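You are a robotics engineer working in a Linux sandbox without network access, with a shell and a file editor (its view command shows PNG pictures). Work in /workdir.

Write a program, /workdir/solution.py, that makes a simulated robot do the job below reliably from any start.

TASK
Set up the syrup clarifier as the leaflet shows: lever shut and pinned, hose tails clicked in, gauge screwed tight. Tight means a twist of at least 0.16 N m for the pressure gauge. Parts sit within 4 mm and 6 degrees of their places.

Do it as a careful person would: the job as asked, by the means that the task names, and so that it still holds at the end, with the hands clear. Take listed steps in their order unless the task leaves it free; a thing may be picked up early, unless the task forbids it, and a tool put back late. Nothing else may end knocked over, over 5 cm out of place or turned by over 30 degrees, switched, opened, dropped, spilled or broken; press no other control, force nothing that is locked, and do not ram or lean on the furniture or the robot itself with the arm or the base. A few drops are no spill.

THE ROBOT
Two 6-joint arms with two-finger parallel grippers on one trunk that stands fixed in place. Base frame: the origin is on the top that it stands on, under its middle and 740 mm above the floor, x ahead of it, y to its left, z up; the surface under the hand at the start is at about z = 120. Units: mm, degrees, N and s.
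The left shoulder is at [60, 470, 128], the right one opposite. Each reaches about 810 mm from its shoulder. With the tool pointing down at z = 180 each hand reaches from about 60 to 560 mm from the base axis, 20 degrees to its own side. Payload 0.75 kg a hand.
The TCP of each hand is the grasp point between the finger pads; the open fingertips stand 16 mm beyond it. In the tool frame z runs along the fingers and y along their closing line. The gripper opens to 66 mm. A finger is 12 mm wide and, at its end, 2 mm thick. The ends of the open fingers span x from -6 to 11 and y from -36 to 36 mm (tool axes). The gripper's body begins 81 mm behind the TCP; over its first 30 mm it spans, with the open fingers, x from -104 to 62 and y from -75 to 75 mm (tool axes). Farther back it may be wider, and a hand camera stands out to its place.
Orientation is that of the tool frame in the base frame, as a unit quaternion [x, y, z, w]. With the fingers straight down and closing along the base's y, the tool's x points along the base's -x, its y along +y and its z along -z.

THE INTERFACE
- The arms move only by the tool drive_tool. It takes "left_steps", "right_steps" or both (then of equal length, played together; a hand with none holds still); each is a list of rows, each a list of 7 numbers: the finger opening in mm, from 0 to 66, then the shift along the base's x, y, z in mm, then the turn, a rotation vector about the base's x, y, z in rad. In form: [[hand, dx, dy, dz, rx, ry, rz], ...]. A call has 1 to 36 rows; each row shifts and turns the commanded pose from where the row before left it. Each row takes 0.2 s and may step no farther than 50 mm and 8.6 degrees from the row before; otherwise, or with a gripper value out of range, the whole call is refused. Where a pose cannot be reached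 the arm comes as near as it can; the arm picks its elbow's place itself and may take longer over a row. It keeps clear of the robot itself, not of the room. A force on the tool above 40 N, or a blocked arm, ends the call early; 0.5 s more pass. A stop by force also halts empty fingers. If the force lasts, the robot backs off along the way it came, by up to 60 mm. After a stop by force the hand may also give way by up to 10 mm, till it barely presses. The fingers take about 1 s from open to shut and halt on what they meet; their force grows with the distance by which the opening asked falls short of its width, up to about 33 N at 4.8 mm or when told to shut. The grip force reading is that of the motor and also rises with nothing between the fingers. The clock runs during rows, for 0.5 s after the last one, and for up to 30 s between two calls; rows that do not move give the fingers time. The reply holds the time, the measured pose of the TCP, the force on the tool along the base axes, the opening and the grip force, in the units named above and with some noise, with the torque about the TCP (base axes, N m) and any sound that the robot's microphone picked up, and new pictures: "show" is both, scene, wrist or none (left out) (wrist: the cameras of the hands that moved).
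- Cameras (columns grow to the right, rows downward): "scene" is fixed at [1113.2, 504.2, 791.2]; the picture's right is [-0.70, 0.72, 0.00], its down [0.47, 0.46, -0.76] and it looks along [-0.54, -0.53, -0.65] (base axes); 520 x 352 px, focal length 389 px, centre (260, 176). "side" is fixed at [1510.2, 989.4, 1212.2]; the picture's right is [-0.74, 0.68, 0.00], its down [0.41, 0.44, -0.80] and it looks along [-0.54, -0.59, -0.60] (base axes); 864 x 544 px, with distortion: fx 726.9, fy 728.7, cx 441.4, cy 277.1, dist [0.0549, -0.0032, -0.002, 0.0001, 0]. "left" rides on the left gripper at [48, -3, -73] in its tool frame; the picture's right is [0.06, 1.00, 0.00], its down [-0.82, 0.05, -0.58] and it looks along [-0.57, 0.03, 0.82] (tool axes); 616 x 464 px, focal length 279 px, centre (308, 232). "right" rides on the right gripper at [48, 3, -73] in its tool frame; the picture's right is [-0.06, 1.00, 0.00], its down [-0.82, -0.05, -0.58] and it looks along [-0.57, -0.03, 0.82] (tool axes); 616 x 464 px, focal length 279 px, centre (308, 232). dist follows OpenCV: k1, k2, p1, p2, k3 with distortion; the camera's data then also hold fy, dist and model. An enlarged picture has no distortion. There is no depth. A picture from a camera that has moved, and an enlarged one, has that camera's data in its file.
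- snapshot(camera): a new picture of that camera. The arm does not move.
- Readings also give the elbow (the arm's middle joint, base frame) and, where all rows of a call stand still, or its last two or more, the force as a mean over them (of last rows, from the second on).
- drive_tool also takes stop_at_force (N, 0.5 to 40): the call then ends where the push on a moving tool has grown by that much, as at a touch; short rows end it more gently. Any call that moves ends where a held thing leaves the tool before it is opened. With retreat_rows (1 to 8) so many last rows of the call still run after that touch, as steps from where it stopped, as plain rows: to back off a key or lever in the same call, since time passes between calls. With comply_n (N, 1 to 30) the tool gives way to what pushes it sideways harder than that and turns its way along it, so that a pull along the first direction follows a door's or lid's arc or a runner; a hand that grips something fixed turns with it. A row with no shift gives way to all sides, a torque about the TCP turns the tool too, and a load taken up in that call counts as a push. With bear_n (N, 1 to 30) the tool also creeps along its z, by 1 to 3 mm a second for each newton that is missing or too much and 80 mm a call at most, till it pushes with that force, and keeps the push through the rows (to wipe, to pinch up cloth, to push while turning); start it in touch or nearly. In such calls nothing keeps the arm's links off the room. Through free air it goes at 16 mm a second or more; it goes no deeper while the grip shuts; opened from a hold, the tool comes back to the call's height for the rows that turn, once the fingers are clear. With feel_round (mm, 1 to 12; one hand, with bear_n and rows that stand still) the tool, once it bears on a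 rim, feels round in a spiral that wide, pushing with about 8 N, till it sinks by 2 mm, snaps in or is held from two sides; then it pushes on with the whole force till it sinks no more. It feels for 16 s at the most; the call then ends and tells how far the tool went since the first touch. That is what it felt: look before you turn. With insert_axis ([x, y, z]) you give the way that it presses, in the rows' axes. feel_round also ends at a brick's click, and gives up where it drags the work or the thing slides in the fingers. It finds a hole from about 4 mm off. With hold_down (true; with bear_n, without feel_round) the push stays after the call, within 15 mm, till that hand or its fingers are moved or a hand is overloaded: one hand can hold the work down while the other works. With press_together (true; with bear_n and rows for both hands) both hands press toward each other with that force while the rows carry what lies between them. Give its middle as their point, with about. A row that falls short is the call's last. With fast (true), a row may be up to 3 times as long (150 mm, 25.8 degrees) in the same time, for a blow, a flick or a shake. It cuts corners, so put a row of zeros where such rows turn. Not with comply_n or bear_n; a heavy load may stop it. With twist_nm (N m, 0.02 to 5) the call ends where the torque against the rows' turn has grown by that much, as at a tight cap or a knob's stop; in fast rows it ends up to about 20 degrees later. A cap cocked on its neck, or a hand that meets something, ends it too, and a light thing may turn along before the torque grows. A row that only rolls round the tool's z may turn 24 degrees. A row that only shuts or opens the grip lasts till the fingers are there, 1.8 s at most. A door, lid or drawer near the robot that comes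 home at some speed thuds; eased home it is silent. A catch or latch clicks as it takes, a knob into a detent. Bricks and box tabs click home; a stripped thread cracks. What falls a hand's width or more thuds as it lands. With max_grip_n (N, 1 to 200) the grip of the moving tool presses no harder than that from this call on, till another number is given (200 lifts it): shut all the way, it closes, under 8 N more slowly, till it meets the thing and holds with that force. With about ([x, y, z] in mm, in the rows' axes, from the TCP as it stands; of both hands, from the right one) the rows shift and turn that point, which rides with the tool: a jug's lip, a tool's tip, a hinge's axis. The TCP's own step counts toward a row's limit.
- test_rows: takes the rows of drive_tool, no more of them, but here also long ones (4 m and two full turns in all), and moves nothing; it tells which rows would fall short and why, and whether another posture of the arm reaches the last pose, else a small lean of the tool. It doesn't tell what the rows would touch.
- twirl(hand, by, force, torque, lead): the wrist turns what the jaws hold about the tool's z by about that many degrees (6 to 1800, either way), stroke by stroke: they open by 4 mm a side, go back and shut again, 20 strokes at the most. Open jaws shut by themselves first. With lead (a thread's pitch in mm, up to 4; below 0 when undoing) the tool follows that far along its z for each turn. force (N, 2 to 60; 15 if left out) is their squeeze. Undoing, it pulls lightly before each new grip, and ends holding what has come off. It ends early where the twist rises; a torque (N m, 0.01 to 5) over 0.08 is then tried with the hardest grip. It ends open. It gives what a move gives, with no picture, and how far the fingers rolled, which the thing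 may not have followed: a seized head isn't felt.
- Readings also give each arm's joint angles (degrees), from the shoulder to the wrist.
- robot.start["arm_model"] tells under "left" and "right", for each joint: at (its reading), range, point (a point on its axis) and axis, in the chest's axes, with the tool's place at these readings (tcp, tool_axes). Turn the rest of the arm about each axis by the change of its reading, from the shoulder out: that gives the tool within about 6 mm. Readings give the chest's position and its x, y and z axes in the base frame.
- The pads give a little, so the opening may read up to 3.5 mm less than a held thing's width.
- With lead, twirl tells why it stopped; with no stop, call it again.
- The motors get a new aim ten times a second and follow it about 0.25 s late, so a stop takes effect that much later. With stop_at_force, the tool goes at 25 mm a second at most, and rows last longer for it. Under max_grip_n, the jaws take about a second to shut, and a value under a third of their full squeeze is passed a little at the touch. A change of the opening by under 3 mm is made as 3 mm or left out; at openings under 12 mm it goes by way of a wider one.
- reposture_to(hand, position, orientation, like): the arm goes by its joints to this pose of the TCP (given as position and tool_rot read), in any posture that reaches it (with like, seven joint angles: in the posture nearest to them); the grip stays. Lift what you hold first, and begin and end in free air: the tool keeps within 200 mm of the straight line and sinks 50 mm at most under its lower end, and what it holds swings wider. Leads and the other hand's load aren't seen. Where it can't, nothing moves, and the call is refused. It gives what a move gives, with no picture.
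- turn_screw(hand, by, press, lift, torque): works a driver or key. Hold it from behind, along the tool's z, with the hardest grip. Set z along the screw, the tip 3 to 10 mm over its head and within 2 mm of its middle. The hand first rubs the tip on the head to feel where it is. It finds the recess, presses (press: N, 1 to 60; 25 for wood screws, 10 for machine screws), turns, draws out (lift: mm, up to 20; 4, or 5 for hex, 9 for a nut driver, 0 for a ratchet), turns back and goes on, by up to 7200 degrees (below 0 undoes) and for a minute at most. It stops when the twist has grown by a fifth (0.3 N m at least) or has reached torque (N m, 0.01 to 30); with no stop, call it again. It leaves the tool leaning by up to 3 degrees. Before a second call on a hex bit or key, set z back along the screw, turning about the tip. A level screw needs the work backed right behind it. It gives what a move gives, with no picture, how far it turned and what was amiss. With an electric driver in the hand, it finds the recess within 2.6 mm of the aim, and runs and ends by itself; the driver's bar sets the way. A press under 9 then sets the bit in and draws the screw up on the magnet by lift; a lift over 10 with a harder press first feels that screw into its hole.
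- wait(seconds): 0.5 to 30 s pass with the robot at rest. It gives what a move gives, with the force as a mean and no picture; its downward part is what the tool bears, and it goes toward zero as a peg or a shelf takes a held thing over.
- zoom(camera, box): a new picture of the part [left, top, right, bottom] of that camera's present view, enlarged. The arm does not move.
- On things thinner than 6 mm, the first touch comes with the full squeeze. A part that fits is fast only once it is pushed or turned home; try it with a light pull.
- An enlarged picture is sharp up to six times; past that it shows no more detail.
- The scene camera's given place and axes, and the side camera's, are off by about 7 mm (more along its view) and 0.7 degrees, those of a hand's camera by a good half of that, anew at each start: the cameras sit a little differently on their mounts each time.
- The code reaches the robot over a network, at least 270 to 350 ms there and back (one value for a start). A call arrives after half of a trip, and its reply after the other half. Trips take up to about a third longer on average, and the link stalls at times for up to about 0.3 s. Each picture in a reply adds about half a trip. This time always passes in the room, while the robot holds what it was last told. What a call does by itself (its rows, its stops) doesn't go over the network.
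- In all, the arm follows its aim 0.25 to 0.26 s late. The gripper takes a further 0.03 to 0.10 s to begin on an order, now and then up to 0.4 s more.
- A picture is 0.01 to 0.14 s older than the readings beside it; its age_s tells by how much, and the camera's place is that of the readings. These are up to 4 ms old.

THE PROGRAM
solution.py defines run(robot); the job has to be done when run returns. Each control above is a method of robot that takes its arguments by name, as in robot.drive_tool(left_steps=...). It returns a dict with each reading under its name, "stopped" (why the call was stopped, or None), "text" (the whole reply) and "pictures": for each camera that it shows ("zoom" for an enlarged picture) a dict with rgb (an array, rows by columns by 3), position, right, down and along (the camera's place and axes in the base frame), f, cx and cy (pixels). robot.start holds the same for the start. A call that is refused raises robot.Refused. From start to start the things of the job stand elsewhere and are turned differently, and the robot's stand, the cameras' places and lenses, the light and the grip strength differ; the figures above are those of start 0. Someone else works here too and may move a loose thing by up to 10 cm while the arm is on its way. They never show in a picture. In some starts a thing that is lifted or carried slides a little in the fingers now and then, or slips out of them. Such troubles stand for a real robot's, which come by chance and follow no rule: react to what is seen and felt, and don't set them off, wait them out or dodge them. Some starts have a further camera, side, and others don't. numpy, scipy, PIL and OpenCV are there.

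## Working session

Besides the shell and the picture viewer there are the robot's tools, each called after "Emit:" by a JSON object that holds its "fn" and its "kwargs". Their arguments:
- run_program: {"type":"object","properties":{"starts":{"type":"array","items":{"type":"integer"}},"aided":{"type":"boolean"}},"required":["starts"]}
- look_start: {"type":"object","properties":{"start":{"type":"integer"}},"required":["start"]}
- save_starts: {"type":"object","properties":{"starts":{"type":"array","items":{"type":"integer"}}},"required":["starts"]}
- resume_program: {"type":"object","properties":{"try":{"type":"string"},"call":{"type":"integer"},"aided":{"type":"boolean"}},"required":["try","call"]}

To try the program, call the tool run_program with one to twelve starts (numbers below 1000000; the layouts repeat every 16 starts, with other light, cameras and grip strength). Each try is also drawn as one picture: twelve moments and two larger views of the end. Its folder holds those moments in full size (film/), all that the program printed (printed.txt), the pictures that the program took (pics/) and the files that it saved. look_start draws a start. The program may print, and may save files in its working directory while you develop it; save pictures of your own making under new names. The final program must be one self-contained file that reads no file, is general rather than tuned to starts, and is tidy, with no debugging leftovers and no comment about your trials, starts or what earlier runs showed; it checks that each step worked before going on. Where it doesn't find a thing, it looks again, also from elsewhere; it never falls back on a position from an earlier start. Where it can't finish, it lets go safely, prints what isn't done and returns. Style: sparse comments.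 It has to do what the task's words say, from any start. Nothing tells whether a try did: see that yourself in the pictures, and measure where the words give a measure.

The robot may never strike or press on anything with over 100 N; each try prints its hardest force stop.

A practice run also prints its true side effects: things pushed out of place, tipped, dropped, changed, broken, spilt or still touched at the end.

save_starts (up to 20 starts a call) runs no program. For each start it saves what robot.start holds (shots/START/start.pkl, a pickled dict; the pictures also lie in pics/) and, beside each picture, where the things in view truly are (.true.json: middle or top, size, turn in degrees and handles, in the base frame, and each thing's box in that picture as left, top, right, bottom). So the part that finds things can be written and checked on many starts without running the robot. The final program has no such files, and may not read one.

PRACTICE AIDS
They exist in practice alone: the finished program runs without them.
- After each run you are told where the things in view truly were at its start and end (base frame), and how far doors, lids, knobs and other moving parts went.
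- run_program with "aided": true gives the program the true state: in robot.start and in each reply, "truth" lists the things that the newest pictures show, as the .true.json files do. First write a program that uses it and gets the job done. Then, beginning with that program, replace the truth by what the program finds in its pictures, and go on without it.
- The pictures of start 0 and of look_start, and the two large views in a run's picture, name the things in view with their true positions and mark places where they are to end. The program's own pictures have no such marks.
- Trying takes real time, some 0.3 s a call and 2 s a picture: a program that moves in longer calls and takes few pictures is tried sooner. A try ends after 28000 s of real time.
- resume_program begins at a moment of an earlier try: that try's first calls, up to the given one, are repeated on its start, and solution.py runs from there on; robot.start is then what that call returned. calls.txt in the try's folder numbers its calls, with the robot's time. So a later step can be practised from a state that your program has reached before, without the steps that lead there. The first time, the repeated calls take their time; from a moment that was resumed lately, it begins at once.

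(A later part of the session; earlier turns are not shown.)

```bash
cd /workdir; cat src/a_geometry.py src/b_things.py
```

```text
"""Sets up the syrup clarifier: pan, plate stack, lever, pin, hose tails and gauge."""
import itertools

import cv2
import numpy as np
from scipy.optimize import least_squares
from scipy.spatial.transform import Rotation

# ---------------------------------------------------------------- poses (mm, degrees)


def turn(axis, degrees):
    c, s = np.cos(np.radians(degrees)), np.sin(np.radians(degrees))
    i, j = (axis + 1) % 3, (axis + 2) % 3
    T = np.eye(4)
    T[i, i], T[i, j], T[j, i], T[j, j] = c, -s, s, c
    return T


def rx(degrees):
    return turn(0, degrees)


def ry(degrees):
    return turn(1, degrees)


def rz(degrees):
    return turn(2, degrees)


def at(x=0.0, y=0.0, z=0.0):
    T = np.eye(4)
    T[:3, 3] = x, y, z
    return T


def flat(x, y, yaw):
    return at(x, y) @ rz(yaw)


def inv(T):
    U = np.eye(4)
    U[:3, :3] = T[:3, :3].T
    U[:3, 3] = -U[:3, :3] @ T[:3, 3]
    return U


def apply(T, points):
    return np.asarray(points, float) @ T[:3, :3].T + T[:3, 3]


def twist(x):
    T = at(*x[:3])
    T[:3, :3] = cv2.Rodrigues(np.radians(np.array(x[3:], float)))[0]
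    return T


def untwist(T):
    return np.r_[T[:3, 3], Rotation.from_matrix(T[:3, :3]).as_rotvec(degrees=True)]


def wrap(degrees):
    return (degrees + 180) % 360 - 180


def bearing(v):
    return np.degrees(np.arctan2(v[1], v[0]))


def yaw_of(T):
    return bearing(T[:3, 0])


def tilt_of(T):
    return np.degrees(np.arccos(np.clip(T[2, 2], -1, 1)))


def norm(v):
    return np.linalg.norm(v, axis=-1)


def between(A, B, s):
    x = untwist(inv(A) @ B)
    return A @ twist(x * s)


def leaning(azimuth, tilt, roll=0.0):
    """Fingers down, leant toward the azimuth; with roll 0 the camera is on the lower side."""
    return rz(azimuth) @ ry(180 - tilt) @ rz(roll)


# ---------------------------------------------------------------- shapes


class Piece:
    """A convex solid between two polygons, or only the mouth of a hole."""

    def __init__(self, low, high, colour=None, smooth=False, solid=True):
        self.low, self.high, self.colour, self.smooth, self.solid = low, high, colour, smooth, solid

    def moved(self, T):
        return Piece(apply(T, self.low), apply(T, self.high), self.colour, self.smooth, self.solid)


def moved(T, pieces):
    return [p.moved(T) for p in pieces]


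def prism(outline, z0, z1, colour=None, top=None, **kind):
    lift = lambda xy, z: np.c_[np.array(xy, float), np.full(len(xy), float(z))]
    return Piece(lift(outline, z0), lift(outline if top is None else top, z1), colour, **kind)


def rectangle(x0, x1, y0, y1):
    return [(x0, y0), (x1, y0), (x1, y1), (x0, y1)]


def box(x0, x1, y0, y1, z0, z1, colour=None):
    return prism(rectangle(x0, x1, y0, y1), z0, z1, colour)


def rod(x, y, radius, z0, z1, colour=None, top=None, solid=True):
    a = np.arange(24) * np.pi / 12
    ring = np.c_[np.cos(a), np.sin(a)]
    return prism(ring * radius + (x, y), z0, z1, colour, ring * (top or radius) + (x, y), smooth=True, solid=solid)


def hole(x, y, radius, z):
    return rod(x, y, radius, z - 1, z, solid=False)


class Shape:
    """Pieces with points along their edges, for fitting to pictures and for clearance."""
    SIDES = 14

    def __init__(self, pieces, step=2.5):
        self.pieces = pieces
        edges, planes = [], []
        for p in pieces:
            low2, high2 = np.roll(p.low, -1, 0), np.roll(p.high, -1, 0)
            side = np.cross(low2 - p.low, p.high - p.low)
            side /= norm(side)[:, None]
            up = np.cross(p.high[1] - p.high[0], p.high[2] - p.high[1])
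            up = np.tile(up / norm(up), (len(side), 1))
            no = np.zeros((len(side), 1))
            edges.append(np.c_[p.high, high2, side, up, no, no + p.solid])
            if p.solid:
                edges.append(np.c_[p.low, low2, side, -up, no, no + 1])
                edges.append(np.c_[p.low, p.high, side, np.roll(side, 1, 0), no + p.smooth, no + 1])
                k = 2 if len(side) > 12 else 1
                out = np.cross(np.roll(p.low, -k, 0) - p.low, p.high - p.low)[::k]
                out = np.r_[out / norm(out)[:, None], up[:1], -up[:1]]
                faces = np.c_[out, (out * np.r_[p.low[::k], p.high[:1], p.low[:1]]).sum(1)]
                planes.append(faces[np.arange(self.SIDES) % len(faces)])
        self.planes = np.concatenate(planes).astype(np.float32)
        edges = np.concatenate(edges)
        span = edges[:, 3:6] - edges[:, :3]
        count = np.maximum(1, np.round(norm(span) / step)).astype(int)
        e, span = np.repeat(edges, count, 0), np.repeat(span, count, 0)
        points = e[:, :3] + span * np.concatenate([(np.arange(n) + 0.5) / n for n in count])[:, None]
        a, b, smooth = e[:, 6:9], e[:, 9:12], e[:, 12] > 0
        in1, in2, in3 = (self.distance(points + 0.4 * v) < 0 for v in (a - b, b - a, a + b))
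        keep = np.where(smooth, ~in3, (~in1 & ~in2) | ((in1 ^ in2) & in3)) | (e[:, 13] == 0)
        self.points, self.along = points[keep], (span / norm(span)[:, None])[keep]
        self.face1, self.face2, self.smooth = a[keep], b[keep], smooth[keep]
        self.skin = self.points[np.unique((self.points // 5).astype(int), axis=0, return_index=True)[1]]
        self.low, self.high = points.min(0), points.max(0)
        self.middle, self.radius = (self.low + self.high) / 2, norm(self.high - self.low) / 2

    def distance(self, points):
        d = points.astype(np.float32) @ self.planes[:, :3].T - self.planes[:, 3]
        return d.reshape(len(points), len(self.planes) // self.SIDES, self.SIDES).max(2).min(1)

    def hides(self, eye, points, margin):
        room = self.planes[:, 3] + np.float32(margin) - self.planes[:, :3] @ eye.astype(np.float32)
        rate = (points - eye).astype(np.float32) @ self.planes[:, :3].T
        rate[np.abs(rate) < 1e-6] = 1e-6
        t = (room / rate).reshape(len(points), len(self.planes) // self.SIDES, self.SIDES)
        enters = (rate < 0).reshape(t.shape)
        return (np.where(enters, t, 0).max(2) < np.minimum(np.where(enters, 1, t).min(2), 1)).any(1)

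    def visible(self, eye):
        f1, f2 = (((eye - self.points) * f).sum(1) > 0 for f in (self.face1, self.face2))
        i = np.flatnonzero(np.where(self.smooth, f1 ^ f2, f1 | f2))
        return i[~self.hides(eye, self.points[i], -0.4)]


def clearance(shape, T, others, limit=25.0):
    """The least gap between a shape and the table or the others, up to the limit."""
    least = min(limit, apply(T, shape.skin)[:, 2].min())
    for other, U in others:
        V = inv(U) @ T
        if norm(apply(V, shape.middle) - other.middle) > shape.radius + other.radius + least:
            continue
        for a, b, W in ((shape, other, V), (other, shape, inv(V))):
            points = apply(W, a.skin)
            near = max(least, 0)
            points = points[((points > b.low - near) & (points < b.high + near)).all(1)]
            if len(points):
                least = min(least, b.distance(points).min())
    return float(least)


# ---------------------------------------------------------------- the things of the job
# The press: origin under the head's inner face, x from head to cam, y from front to back.

PRESS_MIDDLE = (24.0, -12.5, 0.0)
PIVOT, PIN_HOLE = (104.7, 0.0), (104.7, -36.2)
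LEVER_OPEN, LEVER_SHUT, KNOB = 30.0, -90.0, 79.8
SOCKETS = {'red': (-16.4, -50.3), 'blue': (-16.4, 50.3)}
PORT = (-68.5, 0.0)
PRESS = Shape([
    box(-95, 143, -100, 75, 0, 5.2), box(-32, 0, -68, 68, 5.2, 129.4), box(-86, -32, -16.5, 16.5, 103.5, 129.4),
    *(rod(x, y, 10.5, 129.4, 142, colour) for colour, (x, y) in SOCKETS.items()),
    *(hole(x, y, 5.1, 142) for x, y in SOCKETS.values()),
    rod(*PORT, 9.5, 129.4, 139.7, 'yellow'), hole(*PORT, 5.5, 139.7),
    box(134.8, 142.3, -68, 68, 5.2, 117.2), box(94.3, 142.3, -50.2, 14, 118.3, 127.8), hole(*PIN_HOLE, 3.7, 127.8),
    box(0, 134.8, 54.3, 61.7, 94.5, 107), box(0, 134.8, -61.7, -54.3, 94.5, 107),
    rod(*PIVOT, 5, 5.2, 67.7), rod(*PIVOT, 4, 91.7, 118.3),
    prism([(81.2, -49.3), (81.2, 54), (73.6, 54), (73.6, -34.2), (80.2, -49.3)], 5.2, 11.2),
    box(0, 81.2, 54, 59, 5.2, 11.2), box(-90.4, -5.2, -95.4, -77.7, 5.2, 5.65)])
LEVER = Shape([box(-8.8, 88.6, -9, 9, 131.3, 139, 'red'), hole(36.2, 0, 3.7, 139), rod(0, -8, 22, 67.7, 91.7),
               rod(KNOB, 0, 9.1, 139, 168, top=11.2), rod(KNOB, 0, 11.2, 168, 172.4, top=7)])

# The plates: origin at the middle of the top edge, x across the thickness.
PLATE_KINDS = {'pad': (2, 0, 'white'), 'frame': (8, -29, 'yellow'), 'ribbed': (5, 29, 'green'), 'end': (7, 0, None)}
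RACKED = ['pad'] * 4 + ['frame', 'frame', 'ribbed', 'end']
STACK = ['pad', 'frame', 'pad', 'ribbed', 'pad', 'frame', 'pad', 'end']
RACK_TOP, PRESS_TOP = 119.0, 129.6


def plate_pieces(half, tab, colour):
    body = prism([(-40.6, -100), (40.6, -100), (50, -90.6), (50, 0), (-50, 0), (-50, -90.6)], -half, half, colour)
    upright = [body, box(-70, 70, -22.5, -10, -half, half, colour), box(tab - 11, tab + 11, 0, 22, -half, half, colour)]
    return moved(rz(90) @ rx(90), upright)


def rack_slot(i):
    return at(118.8 - 33.6 * i, 0, RACK_TOP)


PLATES = {kind: Shape(plate_pieces(*size)) for kind, size in PLATE_KINDS.items()}
RACK = Shape([box(-150, 150, -78.5, 78.5, 0, 6),
              box(140.3, 146.5, -65.8, 65.8, 6, 96.5), box(-146.5, -140.3, -65.8, 65.8, 6, 96.5),
              box(-140.3, 140.3, 54, 61.5, 84, 96.1), box(-140.3, 140.3, -61.5, -54, 84, 96.1)])

# The tray: origin under the middle of its block, y toward the gauge.
TRAY = Shape([box(-146, 38.6, -111, 111, 0, 11), box(-20, 20, -101, 101, 11, 41.3), hole(0, -82.8, 3.3, 41.3)])
TRAY_SEATS = {'red': at(0, -35.4, 41.3), 'blue': at(0, 15.2, 41.3), 'gauge': at(0, 75.9, 41.3)}

# Tails, gauge and pin: origin where they come to rest on their seat, z up their axis.
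TAILS = {colour: Shape([rod(0, 0, 4.5, -11, 0), rod(0, 0, 9.5, 0, 14.2, colour), rod(0, 0, 5.6, 14.2, 21.7),
                        rod(0, 0, 5.6, 21.7, 28.3, top=4.5), rod(0, 0, 5.6, 28.3, 35.5, top=4.5)], 1.5) for colour in SOCKETS}
DIAL = 34.4
GAUGE = Shape([rod(0, 0, 2.3, -8.3, -6.5, top=3.3), rod(0, 0, 3.3, -6.5, 0),
               prism([rz(a)[:2, 0] * 6.9 for a in range(30, 390, 60)], 0, 14.5, 'yellow'),
               rod(0, 0, 20.9, -10, 10, 'black').moved(at(z=DIAL) @ rx(90))], 1.5)
PIN = Shape([rod(0, 0, 1.6, -24.3, -21.2, top=2.8), rod(0, 0, 2.8, -21.2, 0), rod(0, 0, 8.1, 0, 15.2, 'black'),
             rod(0, 0, 8.1, 15.2, 18.3, top=6)], 1.0)

# The pan: origin under its middle, y toward its nose.
PAN = Shape([box(-33.4, 33.4, -75.4, 75.4, 0, 1.3), box(-33.4, -32.1, -73, 73, 1.3, 12.6), box(32.1, 33.4, -73, 73, 1.3, 12.6),
             box(-31, 31, 74.1, 75.4, 1.3, 12.6), box(-31, 31, -75.4, -74.1, 1.3, 12.6), box(-15, 15, -78, -75.4, 2, 39.5)], 2.0)
PAN_HOME = at(36.8, -21.4, 5.2)


def hand_shape(width):
    pieces = [prism([(-20, -75), (20, -75), (33, -20), (33, 20), (20, 75), (-20, 75), (-33, 20), (-33, -20)], -102, -77),
              box(-55, 20, -16, 16, -135, -102), rod(0, 0, 36, -235, -130),
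              box(-105, -55, -22, 22, -130, -84), box(30, 63, -11, 11, -89, -69)]
    finger = [prism(rectangle(-26, 22, 6.5, 28), -52, 16, top=rectangle(-1.5, 8.5, 0, 1.8)), box(-28, 24, 6.5, 28, -77, -52)]
    return Shape(pieces + both_fingers(finger, width), 3.0)


def both_fingers(finger, width):
    one = moved(at(y=width / 2), finger)
    return one + [Piece(p.low[::-1] * (1, -1, 1), p.high[::-1] * (1, -1, 1)) for p in one]


def finger_ends(width):
    finger = prism(rectangle(-16.1, 16.5, 4, 20.2), -25, 16, top=rectangle(-1.5, 8.55, 0, 1.75))
    return Shape(both_fingers([finger], width), 1.0)


FOREARM_SHAPE = Shape([rod(0, 0, 32, -30, 190), rod(0, 0, 54, 190, 345)], 15.0)

# The leaflet leans on a foot along x, its face toward -y.
LEAFLET = Shape([prism(rectangle(-210, 210, -96.5, -92), 0, 265, 'white', top=rectangle(-210, 210, 55, 59)),
                 box(-210, 210, -92, 96.5, 0, 3)], 5.0)
```

```bash
cd /workdir; cat src/c_vision.py src/d_arms.py
```

```text
# ---------------------------------------------------------------- pictures


class View:
    """A picture with the pose of its camera."""

    def __init__(self, camera, picture):
        self.camera, self.rgb = camera, np.asarray(picture['rgb'])
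        self.image = cv2.GaussianBlur(self.rgb.astype(np.float32), (0, 0), 0.7)
        self.image *= np.clip(120 / self.image.mean(), 0.8, 2.0)
        self.f, self.centre = picture['f'], np.array([picture['cx'], picture['cy']]) - 0.5
        self.size = np.array(self.rgb.shape[1::-1])
        self.given = at(*picture['position'])
        axes = np.stack([picture['right'], picture['down'], picture['along']], 1)
        self.given[:3, :3] = Rotation.from_matrix(axes).as_matrix()
        self.pose, self.hands = self.given, []

    def project(self, points):
        X = apply(inv(self.pose), points)
        return X[..., :2] / np.maximum(X[..., 2:], 1) * self.f + self.centre

    def shows(self, points, others=()):
        u = self.project(points)
        ok = ((u > 3) & (u < self.size - 4)).all(1)
        for shape, T, margin in [(*o, 0.8) for o in self.hands] + [(*o, -0.4) for o in others]:
            if ok.any():
                U = inv(T)
                ok[ok] = ~shape.hides(apply(U, self.pose[:3, 3]), apply(U, points[ok]), margin)
        return ok

    def outline(self, shape, T, others=()):
        """The shape's edge points that this view shows, with their pixels and normals."""
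        i = shape.visible(apply(inv(T), self.pose[:3, 3]))
        i = i[self.shows(apply(T, shape.points[i]), others)]
        points = apply(T, shape.points[i])
        u = self.project(points)
        t = self.project(apply(T, shape.points[i] + 0.1 * shape.along[i])) - u
        ok = norm(t) * norm(points - self.pose[:3, 3]) / self.f > 0.02
        t = t[ok] / norm(t[ok])[:, None]
        return i[ok], u[ok], np.c_[-t[:, 1], t[:, 0]]

    def edges(self, u, normal, radius):
        """For each pixel, how far along its normal the likeliest edge lies, and its weight."""
        step = 0.5 if radius < 8 else 1.0
        s = np.arange(-radius - 1, radius + 1.01, step)
        profile = 0
        for k in (-1.5, 0, 1.5):
            grid = (u[:, None] + normal[:, None] * s[:, None] + normal[:, None, ::-1] * (k, -k)).astype(np.float32)
            profile = profile + cv2.remap(self.image, grid, None, cv2.INTER_LINEAR, borderMode=cv2.BORDER_REPLICATE)
        k = int(1 / step)
        s, g = s[k:-k], norm(profile[:, 2 * k:] - profile[:, :-2 * k]) / 3
        peak = np.zeros(g.shape, bool)
        peak[:, 1:-1] = (g[:, 1:-1] >= g[:, :-2]) & (g[:, 1:-1] > g[:, 2:])
        score = np.where(peak & (g > 10), g / (g + 25) * np.exp(-0.5 * (s / (0.6 * radius)) ** 2), 0)
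        i, j = np.arange(len(u)), np.clip(score.argmax(1), 1, len(s) - 2)
        a, b, c = g[i, j - 1], g[i, j], g[i, j + 1]
        offset = s[j] + step * np.clip(0.5 * (a - c) / np.minimum(a - 2 * b + c, -1e-6), -0.5, 0.5)
        return offset, np.where(score[i, j] > 0, b / (b + 25), 0)

    def slopes(self, T, points, normal):
        """How each point moves along its normal under a small twist of the shape."""
        V = inv(self.pose) @ T
        X = apply(V, points)
        g = (np.c_[normal, -(normal * X[:, :2]).sum(1) / X[:, 2]] * self.f / X[:, 2:]) @ V[:3, :3]
        return np.c_[g, np.radians(np.cross(points, g))]

    def level(self, z, xs, ys):
        """The picture laid on the plane at height z."""
        X, Y = np.meshgrid(xs, ys, indexing='ij')
        u = self.project(np.stack([X, Y, np.full(X.shape, z)], -1)).astype(np.float32)
        return cv2.remap(self.image, u, None, cv2.INTER_LINEAR, borderMode=cv2.BORDER_REPLICATE)


def colour_score(image, colour):
    r, g, b = np.moveaxis(image, -1, 0)
    total = r + g + b + 30
    score = {'red': lambda: ((r - np.maximum(g, b)) / total - 0.15) / 0.15,
             'blue': lambda: ((b - np.maximum(r, g)) / total - 0.08) / 0.12,
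             'yellow': lambda: ((np.minimum(r, g) - b) / total - 0.1) / 0.1,
             'green': lambda: ((g - np.maximum(r, b)) / total - 0.06) / 0.08,
             'white': lambda: (image.min(-1) / (image.max(-1) + 10) - 0.7) / 0.12 * (total > 360),
             'black': lambda: (110 - image.max(-1)) / 45}[colour]()
    return np.clip(score, 0, 1).astype(np.float32)


def edge_scores(image):
    """How clearly an edge of each of twelve directions passes each pixel."""
    gx, gy = (cv2.Sobel(image, cv2.CV_32F, *d) / 4 for d in ((1, 0), (0, 1)))
    a, b, c = (gx * gx).sum(2), (gy * gy).sum(2), (gx * gy).sum(2)
    strength, angle = np.sqrt(a + b), 0.5 * np.arctan2(2 * c, a - b)
    scores = []
    for k in range(12):
        e = (strength / (strength + 25) * np.abs(np.cos(angle - k * np.pi / 12)) ** 16).astype(np.float32)
        e = cv2.GaussianBlur(cv2.dilate(e, np.ones((3, 3))), (0, 0), 1.0)
        scores.append(e - 0.7 * cv2.GaussianBlur(e, (0, 0), 6))
    return scores


def direction_bin(nx, ny):
    return np.round(np.arctan2(ny, nx) / (np.pi / 12)).astype(int) % 12


def some(indices, count):
    return np.random.RandomState(0).permutation(indices)[:count]


def search(shape, view, region, stances, cell=2.0, count=1):
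    """The likeliest poses in the region (x0, x1, y0, y1) of the table, by edges and colours."""
    eye = view.pose[:3, 3] - (np.mean(region[:2]), np.mean(region[2:]), 0)
    marks = {}
    for p in shape.pieces:
        if p.colour:
            corners = np.r_[p.low, p.high]
            marks.setdefault(p.colour, []).extend(0.5 * (corners[::1 + len(corners) // 9] + corners.mean(0)))
    pad, pitch = int(max(norm(apply(T, shape.skin)[:, :2]).max() for T in stances[:4]) / cell) + 16, 4 * cell
    xs, ys = (np.arange(a - pad * cell, b + pad * cell, cell) for a, b in (region[:2], region[2:]))
    nx, ny = len(xs) - 2 * pad, len(ys) - 2 * pad
    maps = {}

    def layer(z, kind):
        if (z, kind) not in maps:
            image = view.level(z, xs, ys)
            if isinstance(kind, str):
                maps[z, kind] = cv2.blur(colour_score(image, kind), (3, 3))
            else:
                maps.update({(z, k): e for k, e in enumerate(edge_scores(image))})
        return maps[z, kind]

    found = []
    for T in stances:
        i = some(shape.visible(apply(inv(T), eye)), 250)
        points, along = apply(T, shape.points[i]), shape.along[i] @ T[:3, :3].T
        along = along - (points - eye) * along[:, 2:] / (points - eye)[:, 2:]
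        groups = [(points, direction_bin(along[:, 0], -along[:, 1]), 3.0 / len(i))]
        groups += [(apply(T, m), [c] * len(m), 1.0 / len(m) / len(marks)) for c, m in marks.items()]
        score = np.zeros((nx, ny), np.float32)
        for points, kinds, weight in groups:
            zs = pitch * np.round(points[:, 2:] / pitch)
            cells = np.round((points + (points - eye) * (zs - points[:, 2:]) / (points - eye)[:, 2:]) / cell).astype(int)
            part = np.zeros_like(score)
            for (i, j, _), z, kind in zip(np.clip(cells + pad, 0, 2 * pad), zs[:, 0], kinds):
                part += layer(z, kind)[i:i + nx, j:j + ny]
            score += weight * part
        i, j = np.unravel_index(score.argmax(), score.shape)
        found.append((float(score[i, j]), at(xs[i + pad], ys[j + pad]) @ T))
    best = []
    for score, T in sorted(found, key=lambda f: -f[0]):
        if len(best) < count and all(norm(untwist(inv(U) @ T)) > 20 for _, U in best):
            best.append((score, T))
    return best


def align(shape, T, view, spread, others=(), reach=40, count=3):
    """First matches in one view: outlines of poses drawn from the spread are slid over the picture."""
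    i, u, normal = view.outline(shape, T, others)
    if len(i) < 12:
        return [T]
    k = some(len(i), 300)
    points, u, bins = shape.points[i[k]], u[k], direction_bin(normal[k, 0], normal[k, 1])
    maps, matches = [np.pad(e, reach + 80) for e in edge_scores(view.image)], []
    for x in np.random.RandomState(0).multivariate_normal(np.zeros(6), spread, 48) * np.linspace(0, 1, 48)[:, None] ** 0.5:
        v = view.project(apply(T @ twist(x), points))
        v = np.clip(v + (u - v).mean(0), -79, view.size + 78)
        score = sum(maps[b][y:y + 2 * reach + 1, x:x + 2 * reach + 1] for (x, y), b in zip(v.round().astype(int) + 80, bins))
        y, x = np.unravel_index(score.argmax(), score.shape)
        matches.append((score[y, x], v + (x - reach, y - reach)))
    chosen, poses, prior = [], [], np.linalg.inv(spread)
    for _, v in sorted(matches, key=lambda m: -m[0]):
        if len(chosen) < count and all(norm(v - w).mean() > 7 for w in chosen):
            chosen.append(v)
            U = T
            for _ in range(4):
                miss = (v - view.project(apply(U, points))).T.ravel()
                J = np.concatenate([view.slopes(U, points, np.tile(e, (len(points), 1))) for e in np.eye(2)])
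                U = U @ twist(np.linalg.solve(J.T @ J / len(J) + prior, J.T @ miss / len(J) - prior @ untwist(inv(T) @ U)))
            poses.append(U)
    return poses


def fit(shape, T, views, spread, others=(), radii=(8, 6, 4, 3, 2.5)):
    """Refines a pose by the edges in the views. Gives it, the information on it, and the share of edges met."""
    start, prior = T, np.linalg.inv(spread)
    for radius in radii:
        rows = []
        for view in views:
            i, u, normal = view.outline(shape, T, others)
            if len(i):
                rows.append(np.c_[view.slopes(T, shape.points[i], normal), np.stack(view.edges(u, normal, radius), 1)])
        if sum(map(len, rows)) < 12:
            return start, np.zeros((6, 6)), 0.0
        rows = np.concatenate(rows)
        J, miss, weight = rows[:, :6], rows[:, 6], rows[:, 7] / radius ** 2 * 2
        x, sofar = np.zeros(6), untwist(inv(start) @ T)
        for _ in range(5):
            w = weight / (1 + ((miss - J @ x) / (0.3 * radius)) ** 2) ** 2
            information = J.T @ (J * w[:, None])
            x = np.linalg.solve(information + prior, J.T @ (w * miss) - prior @ sofar)
        T = T @ twist(x)
    return T, information, float(np.mean((np.abs(miss - J @ x) < 0.4 * radii[-1]) & (weight > 0)))


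def best_fit(shape, starts, *arguments):
    return max((fit(shape, T, *arguments) for T in starts), key=lambda found: found[2])


def spread_of(*deviations):
    return np.diag(np.square(np.array(deviations, float)))


# ---------------------------------------------------------------- arms

SHOULDERS = {'left': np.array([60.0, 470.0, 128.0]), 'right': np.array([60.0, -470.0, 128.0])}
UPPER_ARM, CRANK, FOREARM = np.hypot(300, 60), np.degrees(np.arctan2(60, 300)), 300.0
STIFFNESS = np.array([80, 255, 227, 60, 60, 10.5])


class Trouble(Exception):
    """A step did not work."""


def forearm(side, q):
    return at(*SHOULDERS[side]) @ rz(q[0]) @ ry(q[1]) @ at(60, 0, 300) @ ry(q[2])


def forward(side, q):
    return forearm(side, q) @ at(z=FOREARM) @ rz(q[3]) @ ry(q[4]) @ rz(q[5]) @ at(z=200)


def inverse(side, T):
    w = T[:3, 3] - 200 * T[:3, 2] - SHOULDERS[side]
    bend = np.arccos(np.clip((w @ w - UPPER_ARM ** 2 - FOREARM ** 2) / (2 * UPPER_ARM * FOREARM), -1, 1))
    lift = np.arctan2(norm(w[:2]), w[2]) - np.arctan2(FOREARM * np.sin(bend), UPPER_ARM + FOREARM * np.cos(bend))
    q = [bearing(w), np.degrees(lift) - CRANK, np.degrees(bend) + CRANK]
    M = (rz(q[0]) @ ry(q[1] + q[2])).T[:3, :3] @ T[:3, :3]
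    return np.array(q + [bearing(M[:2, 2]), tilt_of(M), bearing((-M[2, 0], M[2, 1]))])


def strain(side, T):
    """Zero for an easy posture, one at the limit of what the arm should do."""
    q = inverse(side, T)
    reach = norm(T[:3, 3] - 200 * T[:3, 2] - SHOULDERS[side])
    spans = [(reach, 545, 592), (-reach, -280, -200), (q[1], 50, 65), (abs(q[3]), 80, 150),
             (q[4], 100, 120), (-q[4], -30, -14), (abs(q[5]), 140, 168)]
    return max(0, *((value - easy) / (limit - easy) for value, easy, limit in spans))


class Calibration:
    """A Kalman filter over the joints' offsets, the cameras' mounts and the places of the large things."""
    PARTS = {'left': slice(0, 6), 'left camera': slice(6, 12), 'right': slice(12, 18), 'right camera': slice(18, 24),
             'scene camera': slice(24, 30), 'press': slice(30, 33), 'rack': slice(33, 36), 'tray': slice(36, 39)}

    def __init__(self, start):
        arm = [1.2, 0.6, 0.7, 2, 2, 2.5] + [4, 4, 5, 0.45, 0.45, 0.45]
        self.x, self.P = np.zeros(39), spread_of(*arm, *arm, 8, 8, 14, 0.8, 0.8, 0.8, *[1] * 9)
        self.mounts = {s: inv(read_pose(start, s)) @ View(s, start['pictures'][s]).given for s in SHOULDERS}

    def __getitem__(self, name):
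        return self.x[self.PARTS[name]]

    def tool(self, view, x):
        q = inverse(view.camera, view.given @ inv(self.mounts[view.camera]))
        return forward(view.camera, q + x[self.PARTS[view.camera]])

    def camera(self, view, x):
        base = self.tool(view, x) @ self.mounts[view.camera] if view.camera in SHOULDERS else view.given
        return base @ twist(x[self.PARTS[view.camera + ' camera']])

    def seen(self, view, name, x):
        return inv(self.camera(view, x)) @ (self.tool(view, x) if name == 'fingers' else flat(*x[self.PARTS[name]]))

    def loosen(self, name, mm, degrees, place=None):
        k = self.PARTS[name]
        self.P[k, k] += spread_of(mm, mm, degrees)
        if place is not None:
            self.x[k] = place[0, 3], place[1, 3], yaw_of(place)

    def slopes(self, view, name):
        back = inv(self.seen(view, name, self.x))
        return np.array([untwist(back @ self.seen(view, name, self.x + e)) for e in np.eye(39) * 0.01]).T / 0.01

    def spread(self, view, name):
        J = self.slopes(view, name)
        return J @ self.P @ J.T + spread_of(0.5, 0.5, 0.5, 0.15, 0.15, 0.15)

    def update(self, view, name, seen, information):
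        """Takes in a pose seen from a camera; a large surprise means that the thing was moved."""
        noise = np.linalg.inv(information + 1e-4 * np.eye(6)) + spread_of(0.45, 0.45, 0.45, 0.13, 0.13, 0.1)
        J, miss = self.slopes(view, name), untwist(inv(self.seen(view, name, self.x)) @ seen)
        surprise = lambda: miss @ np.linalg.solve(J @ self.P @ J.T + noise, miss)
        if surprise() > 25 and name != 'fingers':
            self.loosen(name, 3, 1)
        if surprise() > 60:
            return False
        start = self.x
        for _ in range(2):
            J, miss = self.slopes(view, name), untwist(inv(self.seen(view, name, self.x)) @ seen)
            gain = self.P @ J.T @ np.linalg.inv(J @ self.P @ J.T + noise)
            self.x = start + gain @ (miss + J @ (self.x - start))
        rest = np.eye(39) - gain @ J
        self.P = rest @ self.P @ rest.T + gain @ noise @ gain.T
        return True


def read_pose(readings, side):
    T = at(*readings[side + '_position'])
    T[:3, :3] = Rotation.from_quat(readings[side + '_tool_rot']).as_matrix()
    return T


class Arm:
    """One arm, in true poses: it allows for the joints' offsets, play and sag."""

    def __init__(self, cell, side):
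        self.cell, self.side = cell, side
        self.command, self.opening, self.load = at(), 66.0, None
        self.halt()

    @property
    def joints(self):
        return inverse(self.side, read_pose(self.cell.readings, self.side)) + self.cell.calibration[self.side]

    @property
    def pose(self):
        return forward(self.side, self.joints)

    @property
    def width(self):
        return self.cell.readings[self.side + '_width']

    @property
    def force(self):
        return np.array(self.cell.readings[self.side + '_ft_force'])

    def radial(self, point):
        return bearing(np.asarray(point)[:2] - SHOULDERS[self.side][:2])

    def step(self, q):
        self.play = np.clip(self.play + (q - self.aim) / 0.15, -1, 1)
        self.aim = q
        out = norm((apply(forward(self.side, q), (0, 0, -110)) - SHOULDERS[self.side])[:2]) / 600
        play = np.array([0.12, 0.2 + 0.6 * out, 0.3, 0.2, 0.2, 0.2])
        sag = np.array([0, 1.5 * out - 0.15, 0.45, 0, 0, 0])
        T = forward(self.side, q - self.cell.calibration[self.side] + play * self.play - sag + self.trim)
        step = np.r_[T[:3, 3] - self.command[:3, 3], np.radians(untwist(T @ inv(self.command))[3:])]
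        self.command = T
        return step

    def lead(self, force, point=(0, 0, 10)):
        """How far the command has to lie beyond the joints for that point of the tool to push with this force."""
        here = apply(forward(self.side, self.aim), point)
        torque = [(apply(forward(self.side, self.aim + e), point) - here) @ force for e in np.eye(6) * 0.01]
        return np.clip(np.degrees(np.array(torque) / np.radians(0.01) / 1000 / STIFFNESS), -5, 5)

    def halt(self):
        self.aim, self.play, self.trim, self.adrift = self.joints, np.zeros(6), np.zeros(6), True
        self.step(self.aim)

    def anchor(self):
        """Rows are relative and a stop shifts their base; in free air this makes the command known again."""
        self.cell.call('reposture_to', hand=self.side, position=self.command[:3, 3].tolist(),
                       orientation=Rotation.from_matrix(self.command[:3, :3]).as_quat().tolist())
        self.adrift = False

    def line(self, T, step=10.0, start=None):
        start = forward(self.side, self.aim) if start is None else start
        x = untwist(inv(start) @ T)
        n = int(max(norm(x[:3]), norm(x[3:]) * 5) / step) + 1
        return [inverse(self.side, start @ twist(x * (i + 1) / n)) for i in range(n)]

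    def sweep(self, corners, step=28.0):
        """Joint waypoints through the corners, slower at both ends."""
        fine = np.concatenate([np.linspace(a, b, 16)[1:] for a, b in zip(corners, corners[1:])])
        fine = np.r_[corners[:1], fine]
        poses = [forward(self.side, q) for q in fine]
        steps = [untwist(inv(a) @ b) for a, b in zip(poses, poses[1:])]
        way = np.r_[0, np.cumsum([max(norm(x[:3]), norm(x[3:]) * 4.5) + 1e-6 for x in steps])]
        weights = np.ones(int(way[-1] / step) + 2)
        weights[[0, -1]] = 0.5
        marks = np.cumsum(weights) / weights.sum() * way[-1]
        return list(np.stack([np.interp(marks, way, fine[:, j]) for j in range(6)], 1))

    def move(self, T, step=10.0, **options):
        return self.cell.drive({self: self.line(T, step)}, **options)

    def settle(self, T, point=(0, 0, 10), within=0.8, tries=4):
        """Trims the command till the given point of the tool lies where the pose T puts it."""
        goal = inverse(self.side, T)
        for _ in range(tries):
            miss = goal - self.joints
            if norm(apply(T, point) - apply(self.pose, point)) < within and np.abs(miss).max() < 1.0:
                break
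            way = np.where(np.abs(miss) > (0.04, 0.15, 0.15, 0.15, 0.15, 0.15), np.sign(miss), self.play)
            self.trim += np.clip(0.8 * miss, -3, 3)
            self.aim, self.play = goal, way
            self.cell.drive({self: [goal]})
        return norm(apply(T, point) - apply(self.pose, point))

    def grip(self, opening, **options):
        self.cell.grip({self: opening}, **options)
        return self.width
```

```bash
cd /workdir; cat src/e_cell.py
```

```text
# ---------------------------------------------------------------- the robot and what it knows of the table

REGIONS = {'press': (340, 720, -240, 200), 'rack': (340, 720, -540, -140), 'tray': (320, 740, 140, 540)}
UPRIGHT = [rz(yaw) for yaw in range(0, 360, 4)]
PARKED = {'left': at(300, 480, 290) @ leaning(0, 5), 'right': at(300, -450, 290) @ leaning(0, 5)}


class Cell:
    def __init__(self, robot):
        self.robot, self.readings = robot, dict(robot.start)
        self.calibration = Calibration(robot.start)
        self.scene = View('scene', robot.start['pictures']['scene'])
        self.left, self.right = Arm(self, 'left'), Arm(self, 'right')
        self.shapes, self.sounds = {}, []
        # Each part: its shape, what carries it (None for the table) and its pose there.
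        self.parts = {'press': (PRESS, 'press', at()), 'rack': (RACK, 'rack', at()), 'tray': (TRAY, 'tray', at()),
                      'lever': (LEVER, 'press', at(*PIVOT) @ rz(LEVER_OPEN)), 'gauge': (GAUGE, 'tray', TRAY_SEATS['gauge'])}
        self.parts.update({c: (TAILS[c], 'tray', TRAY_SEATS[c]) for c in SOCKETS})
        self.parts.update({f'{kind} {i}': (PLATES[kind], 'rack', rack_slot(i)) for i, kind in enumerate(RACKED)})

    def call(self, tool, **arguments):
        reply = getattr(self.robot, tool)(**arguments)
        self.readings.update(reply)
        if reply.get('heard'):
            self.sounds.append(reply['heard'])
        if reply.get('stopped'):
            self.left.halt()
            self.right.halt()
        return reply

    def drive(self, ways, **options):
        """Plays joint waypoints for one arm or both. Gives why it was stopped, if it was."""
        rows = []
        for i in range(max(map(len, ways.values()))):
            steps = np.array([arm.step(way[min(i, len(way) - 1)]) for arm, way in ways.items()])
            parts = int(max(norm(steps[:, :3]).max() / 45, norm(steps[:, 3:]).max() / 0.14)) + 1
            rows += [steps / parts] * parts
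        for first in range(0, len(rows), 36):
            steps = {arm.side + '_steps': [[arm.opening, *row[k].tolist()] for row in rows[first:first + 36]] for k, arm in enumerate(ways)}
            stopped = self.call('drive_tool', **steps, **options)['stopped']
            if stopped:
                return stopped
        return None

    def grip(self, openings, **options):
        for arm, opening in openings.items():
            arm.opening = float(opening)
        self.call('drive_tool', **{arm.side + '_steps': [[arm.opening, 0, 0, 0, 0, 0, 0]] * 2 for arm in openings}, **options)

    def relax(self, *arms):
        """Takes the command back to where the arms are, so that they press on nothing."""
        ways = {arm: np.linspace(arm.aim + arm.trim, arm.joints, 4)[1:] for arm in arms}
        for arm in arms:
            arm.trim = np.zeros(6)
        self.drive(ways)

    def frame(self, name):
        if name in SHOULDERS:
            return getattr(self, name).pose
        return at() if name is None else flat(*self.calibration[name])

    def where(self, name):
        _, carrier, T = self.parts[name]
        return self.frame(carrier) @ T

    def put(self, name, carrier, T=None):
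        T = self.where(name) if T is None else T
        self.parts[name] = (self.parts[name][0], carrier, inv(self.frame(carrier)) @ T)

    def hand(self, width):
        key = 2 * round(width / 2)
        if key not in self.shapes:
            self.shapes[key] = hand_shape(key)
        return self.shapes[key]

    def whole(self, carrier):
        """One shape for a large thing with all that it carries."""
        on = [(shape, T) for shape, c, T in self.parts.values() if c == carrier]
        key = (carrier, b''.join(T.tobytes() for _, T in on))
        if key not in self.shapes:
            self.shapes[key] = Shape([p for shape, T in on for p in moved(T, shape.pieces)])
        return self.shapes[key]

    def things(self, *but):
        return [(shape, self.where(name)) for name, (shape, carrier, _) in self.parts.items()
                if name not in but and carrier not in but]

    def obstacles(self, arm, *but):
        other = self.right if arm is self.left else self.left
        return self.things(arm.side, *but) + [(self.hand(other.width), other.pose)]

    def room(self, arm, T, obstacles, width=None, limit=25.0):
        gap = clearance(self.hand(arm.opening if width is None else width), T, obstacles, limit)
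        for shape, carrier, U in self.parts.values():
            if carrier == arm.side:
                gap = clearance(shape, T @ U, obstacles, gap)
        return clearance(FOREARM_SHAPE, forearm(arm.side, inverse(arm.side, T)), obstacles, gap)

    # -------- moving

    def travel(self, arm, T, opening=None):
        """Goes to the pose by the lowest way that keeps clear of everything."""
        obstacles, start, goal = self.obstacles(arm), arm.aim, inverse(arm.side, T)
        arm.opening = arm.opening if opening is None else float(opening)
        up = np.array([0, -1.0, 0, 0, 0, 0])
        ends = [self.room(arm, forward(arm.side, q), obstacles, limit=40) for q in (start, goal)]
        best = (-np.inf, None)
        for a, b in sorted(itertools.product((0, 6, 13, 22), repeat=2), key=sum):
            way = arm.sweep([start] + [q + k * up for q, k in ((start, a), (goal, b)) if k] + [goal])
            spare = np.inf
            for i, q in enumerate(way):
                wanted = min(30, ends[0] + 4 * i - 1, ends[1] + 4 * (len(way) - 2 - i) - 1)
                spare = min(spare, self.room(arm, forward(arm.side, q), obstacles, limit=30) - wanted)
                if spare < best[0]:
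                    break
            if spare > best[0]:
                best = spare, way
            if spare >= 0:
                break
        arm.trim = np.zeros(6)
        stopped = self.drive({arm: best[1]})
        if stopped:
            raise Trouble(f'the {arm.side} arm was stopped on its way: {stopped}')
        trace('   travel', arm.side, arm.adrift, arm.pose[:3, 3] - T[:3, 3])
        if arm.adrift or norm(arm.pose[:3, 3] - T[:3, 3]) > 8:
            arm.anchor()
            trace('   anchored', arm.pose[:3, 3] - T[:3, 3])

    def park(self, arm):
        if norm(untwist(inv(arm.pose) @ PARKED[arm.side])) > 40:
            self.travel(arm, PARKED[arm.side])

    # -------- looking

    def picture(self, camera, target=None, radius=None):
        """A new view, enlarged to a ball of that radius round the target if one is given."""
        arm = getattr(self, camera) if camera in SHOULDERS else None
        zoom = 1
        if target is not None:
            view = self.scene if arm is None else View(camera, self.robot.start['pictures'][camera])
            view.pose = self.calibration.camera(view, self.calibration.x) if arm is None else self.eye(arm, arm.pose)
            zoom = min(6.0, view.size[1] * norm(target - view.pose[:3, 3]) / view.f / (2 * radius))
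        if zoom > 1.2:
            half = view.size / zoom / 2
            u = np.clip(view.project(target), half, view.size - half)
            view = View(camera, self.call('zoom', camera=camera, box=np.r_[u - half, u + half].tolist())['pictures']['zoom'])
        else:
            view = View(camera, self.call('snapshot', camera=camera)['pictures'][camera])
        view.pose = self.calibration.camera(view, self.calibration.x)
        view.hands = [(self.hand(a.width), a.pose) for a in (self.left, self.right) if a is not arm]
        if arm:
            view.hands.append((Shape(self.hand(arm.width).pieces[5:], 20), self.calibration.tool(view, self.calibration.x)))
        return view

    def eye(self, arm, T):
        return T @ self.calibration.mounts[arm.side] @ twist(self.calibration[arm.side + ' camera'])

    def replace(self, view):
        """Brings a view's pose up to date with the calibration."""
        view.pose = self.calibration.camera(view, self.calibration.x)
        if view.camera in SHOULDERS:
            view.hands[-1] = (view.hands[-1][0], self.calibration.tool(view, self.calibration.x))
        return view

    def observe(self, view, name):
        """Finds a large thing near its known place, and learns from that. Gives whether it was there."""
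        shape, T, others = self.whole(name), self.frame(name), self.things(name)
        spread = 4 * self.calibration.spread(self.replace(view), name)
        doubt = np.sqrt(spread.diagonal()[:3].max()) * view.f / norm(T[:3, 3] - view.pose[:3, 3])
        for wide in (True,) if doubt > 6 else (False, True):
            wider = spread + spread_of(4, 4, 0, 0, 0, 1.5) * wide
            starts = align(shape, T, view, wider, others, int(np.clip(2 * doubt, 28, 75))) if wide else [T]
            U, information, share = best_fit(shape, starts, [view], wider, others)
            U, information, share = fit(shape, U, [view], wider, others) if wide else (U, information, share)
            trace('observe', name, view.camera, wide, doubt, share, untwist(inv(T) @ U))
            if share > (0.55 if wide else 0.6) and self.calibration.update(view, name, inv(view.pose) @ U, information):
                self.replace(view)
                return True
        return False

    def find(self, name):
        """Looks for a large thing all over its part of the table."""
        x0, x1, y0, y1 = REGIONS[name]
        view = self.picture('scene', np.array([(x0 + x1) / 2, (y0 + y1) / 2, 60]), 250)
        for score, T in search(self.whole(name), view, REGIONS[name], UPRIGHT, count=2):
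            self.calibration.loosen(name, 6, 3, T)
            trace('find', name, score, self.calibration[name])
            if self.observe(view, name):
                return True
        return False

    def look(self, camera, name):
        """Checks on a large thing that was touched, or may have been moved."""
        view = self.picture(camera)
        for _ in range(3):
            before = self.calibration[name].copy()
            self.calibration.loosen(name, 2, 1)
            if not self.observe(view, name):
                self.relocate(name)
            elif norm((self.calibration[name] - before) * (1, 1, 2)) < 1.5:
                break
        return view

    def relocate(self, name):
        """Finds a large thing again that may have moved."""
        self.calibration.loosen(name, 4, 2)
        middle = apply(self.frame(name), self.whole(name).middle)
        if not (self.observe(self.picture('scene', middle, 190), name) or self.find(name)):
            raise Trouble(f'the {name} is not to be seen')

    def outlooks(self, arm, target, distance, tilts=(10, 25, 40, 55), turns=(-40, -20, 0, 20, 40), rolls=(0, 70, -70, 150, -150),
                 above=13):
        """Tool poses from which the hand's camera has the target so many degrees above its middle."""
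        for tilt, aside, roll in itertools.product(tilts, turns, rolls):
            T = leaning(arm.radial(target) + aside, tilt, roll)
            T = at(*(target - apply(self.eye(arm, T), rx(above)[:3, 2] * distance))) @ T
            if strain(arm.side, T) < 1:
                yield T

    def watch(self, arm, points, distance, direction, avoid=(), gap=25, above=16):
        """Brings the hand's camera to where it sees the points, as nearly along the direction as it can."""
        points, direction = np.array(points, float), np.array(direction, float) / norm(direction)
        target, obstacles = points.mean(0), self.obstacles(arm) + list(avoid)
        poses = list(self.outlooks(arm, target, distance, range(-10, 61, 10), range(-75, 76, 15), (0, 50, -50), above))

        def merit(T):
            sight = target - self.eye(arm, T)[:3, 3]
            return sight @ direction / norm(sight) - 0.1 * strain(arm.side, T) - 0.0003 * abs(inverse(arm.side, T)[5])

        def hidden(T):
            eye = self.eye(arm, T)[:3, 3]
            return np.mean(np.any([s.hides(apply(inv(U), eye), apply(inv(U), points), 0) for s, U in obstacles], 0))

        fair = (T for T in sorted(poses, key=merit, reverse=True) if self.room(arm, T, obstacles, limit=gap) >= gap)
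        options = list(itertools.islice(fair, 12))
        if not options:
            raise Trouble(f'the {arm.side} hand finds no place to look from')
        self.travel(arm, max(options, key=lambda T: merit(T) - hidden(T)), None if arm.load else 66)

    def refit(self, name, views, spread, wide=False, radii=(8, 6, 4, 3, 2.5)):
        """Finds a part near its known pose. Gives the share of its edges that were met."""
        shape, T, others = self.parts[name][0], self.where(name), self.things(name)
        starts = [T] + (align(shape, T, views[0], spread, others) if wide else [])
        U, _, share = best_fit(shape, starts, views, spread, others, radii)
        trace('refit', name, share, untwist(inv(T) @ U))
        if share > 0.4:
            self.put(name, self.parts[name][1], U)
        return share

    def study(self, arm, name, target, count, taken):
        """Looks at a large thing from postures unlike those taken so far."""
        obstacles = self.obstacles(arm)
        poses = [T for T in self.outlooks(arm, target, 250) if self.room(arm, T, obstacles, limit=50) >= 45]
        views = []
        for _ in range(count):
            if not poses:
                break
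            novelty = lambda T: min(norm((inverse(arm.side, T) - q) * (2, 2, 1, 1, 1, 0.4)) for q in taken)
            first = lambda T: -abs(inverse(arm.side, T)[5]) - 30 * strain(arm.side, T)
            T = max(poses, key=novelty if taken else first)
            taken.append(inverse(arm.side, T))
            self.travel(arm, T)
            view = self.picture(arm.side)
            if self.observe(view, name):
                views.append(view)
        return views

    def find_fingers(self, arm):
        view = self.picture(arm.side)
        view.hands = []
        shape, T = finger_ends(arm.width), self.calibration.tool(view, self.calibration.x)
        spread = self.calibration.spread(view, 'fingers')
        T, information, share = best_fit(shape, align(shape, T, view, spread, (), 55), [view], spread)
        trace('fingers', share, untwist(inv(arm.pose) @ T))
        return share > 0.4 and self.calibration.update(view, 'fingers', inv(view.pose) @ T, information * 0.1)

    def survey(self):
        for arm in (self.left, self.right):
            high = at(z=max(0, 330 - arm.pose[2, 3])) @ arm.pose
            self.drive({arm: arm.sweep([arm.aim, inverse(arm.side, high), inverse(arm.side, PARKED[arm.side])])})
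            arm.anchor()
            self.find_fingers(arm)
        for name in REGIONS:
            if not self.find(name):
                raise Trouble(f'the {name} is not to be seen')
        view = self.picture('scene', np.array([260, 20, 110.0]), 360)
        stances = [rz(yaw) for yaw in range(50, 132, 2)]
        self.parts['leaflet'] = (LEAFLET, None, search(LEAFLET, view, (120, 360, -220, 240), stances, cell=3)[0][1])
        for arm, name, middle in ((self.right, 'rack', (0, 0, 90)), (self.left, 'tray', (-40, 0, 20))):
            taken = []
            self.study(arm, name, apply(self.frame(name), middle), 4, taken)
            self.study(arm, 'press', apply(self.frame('press'), (24, -12, 90)), 3, taken)
            self.park(arm)
        spread, others = spread_of(15, 15, 1, 0.3, 0.3, 2), self.things('leaflet')
        T, _, share = best_fit(LEAFLET, align(LEAFLET, self.where('leaflet'), self.replace(view), spread, others), [view], spread, others)
        trace('leaflet', share, untwist(T))
        self.put('leaflet', None, T)
```

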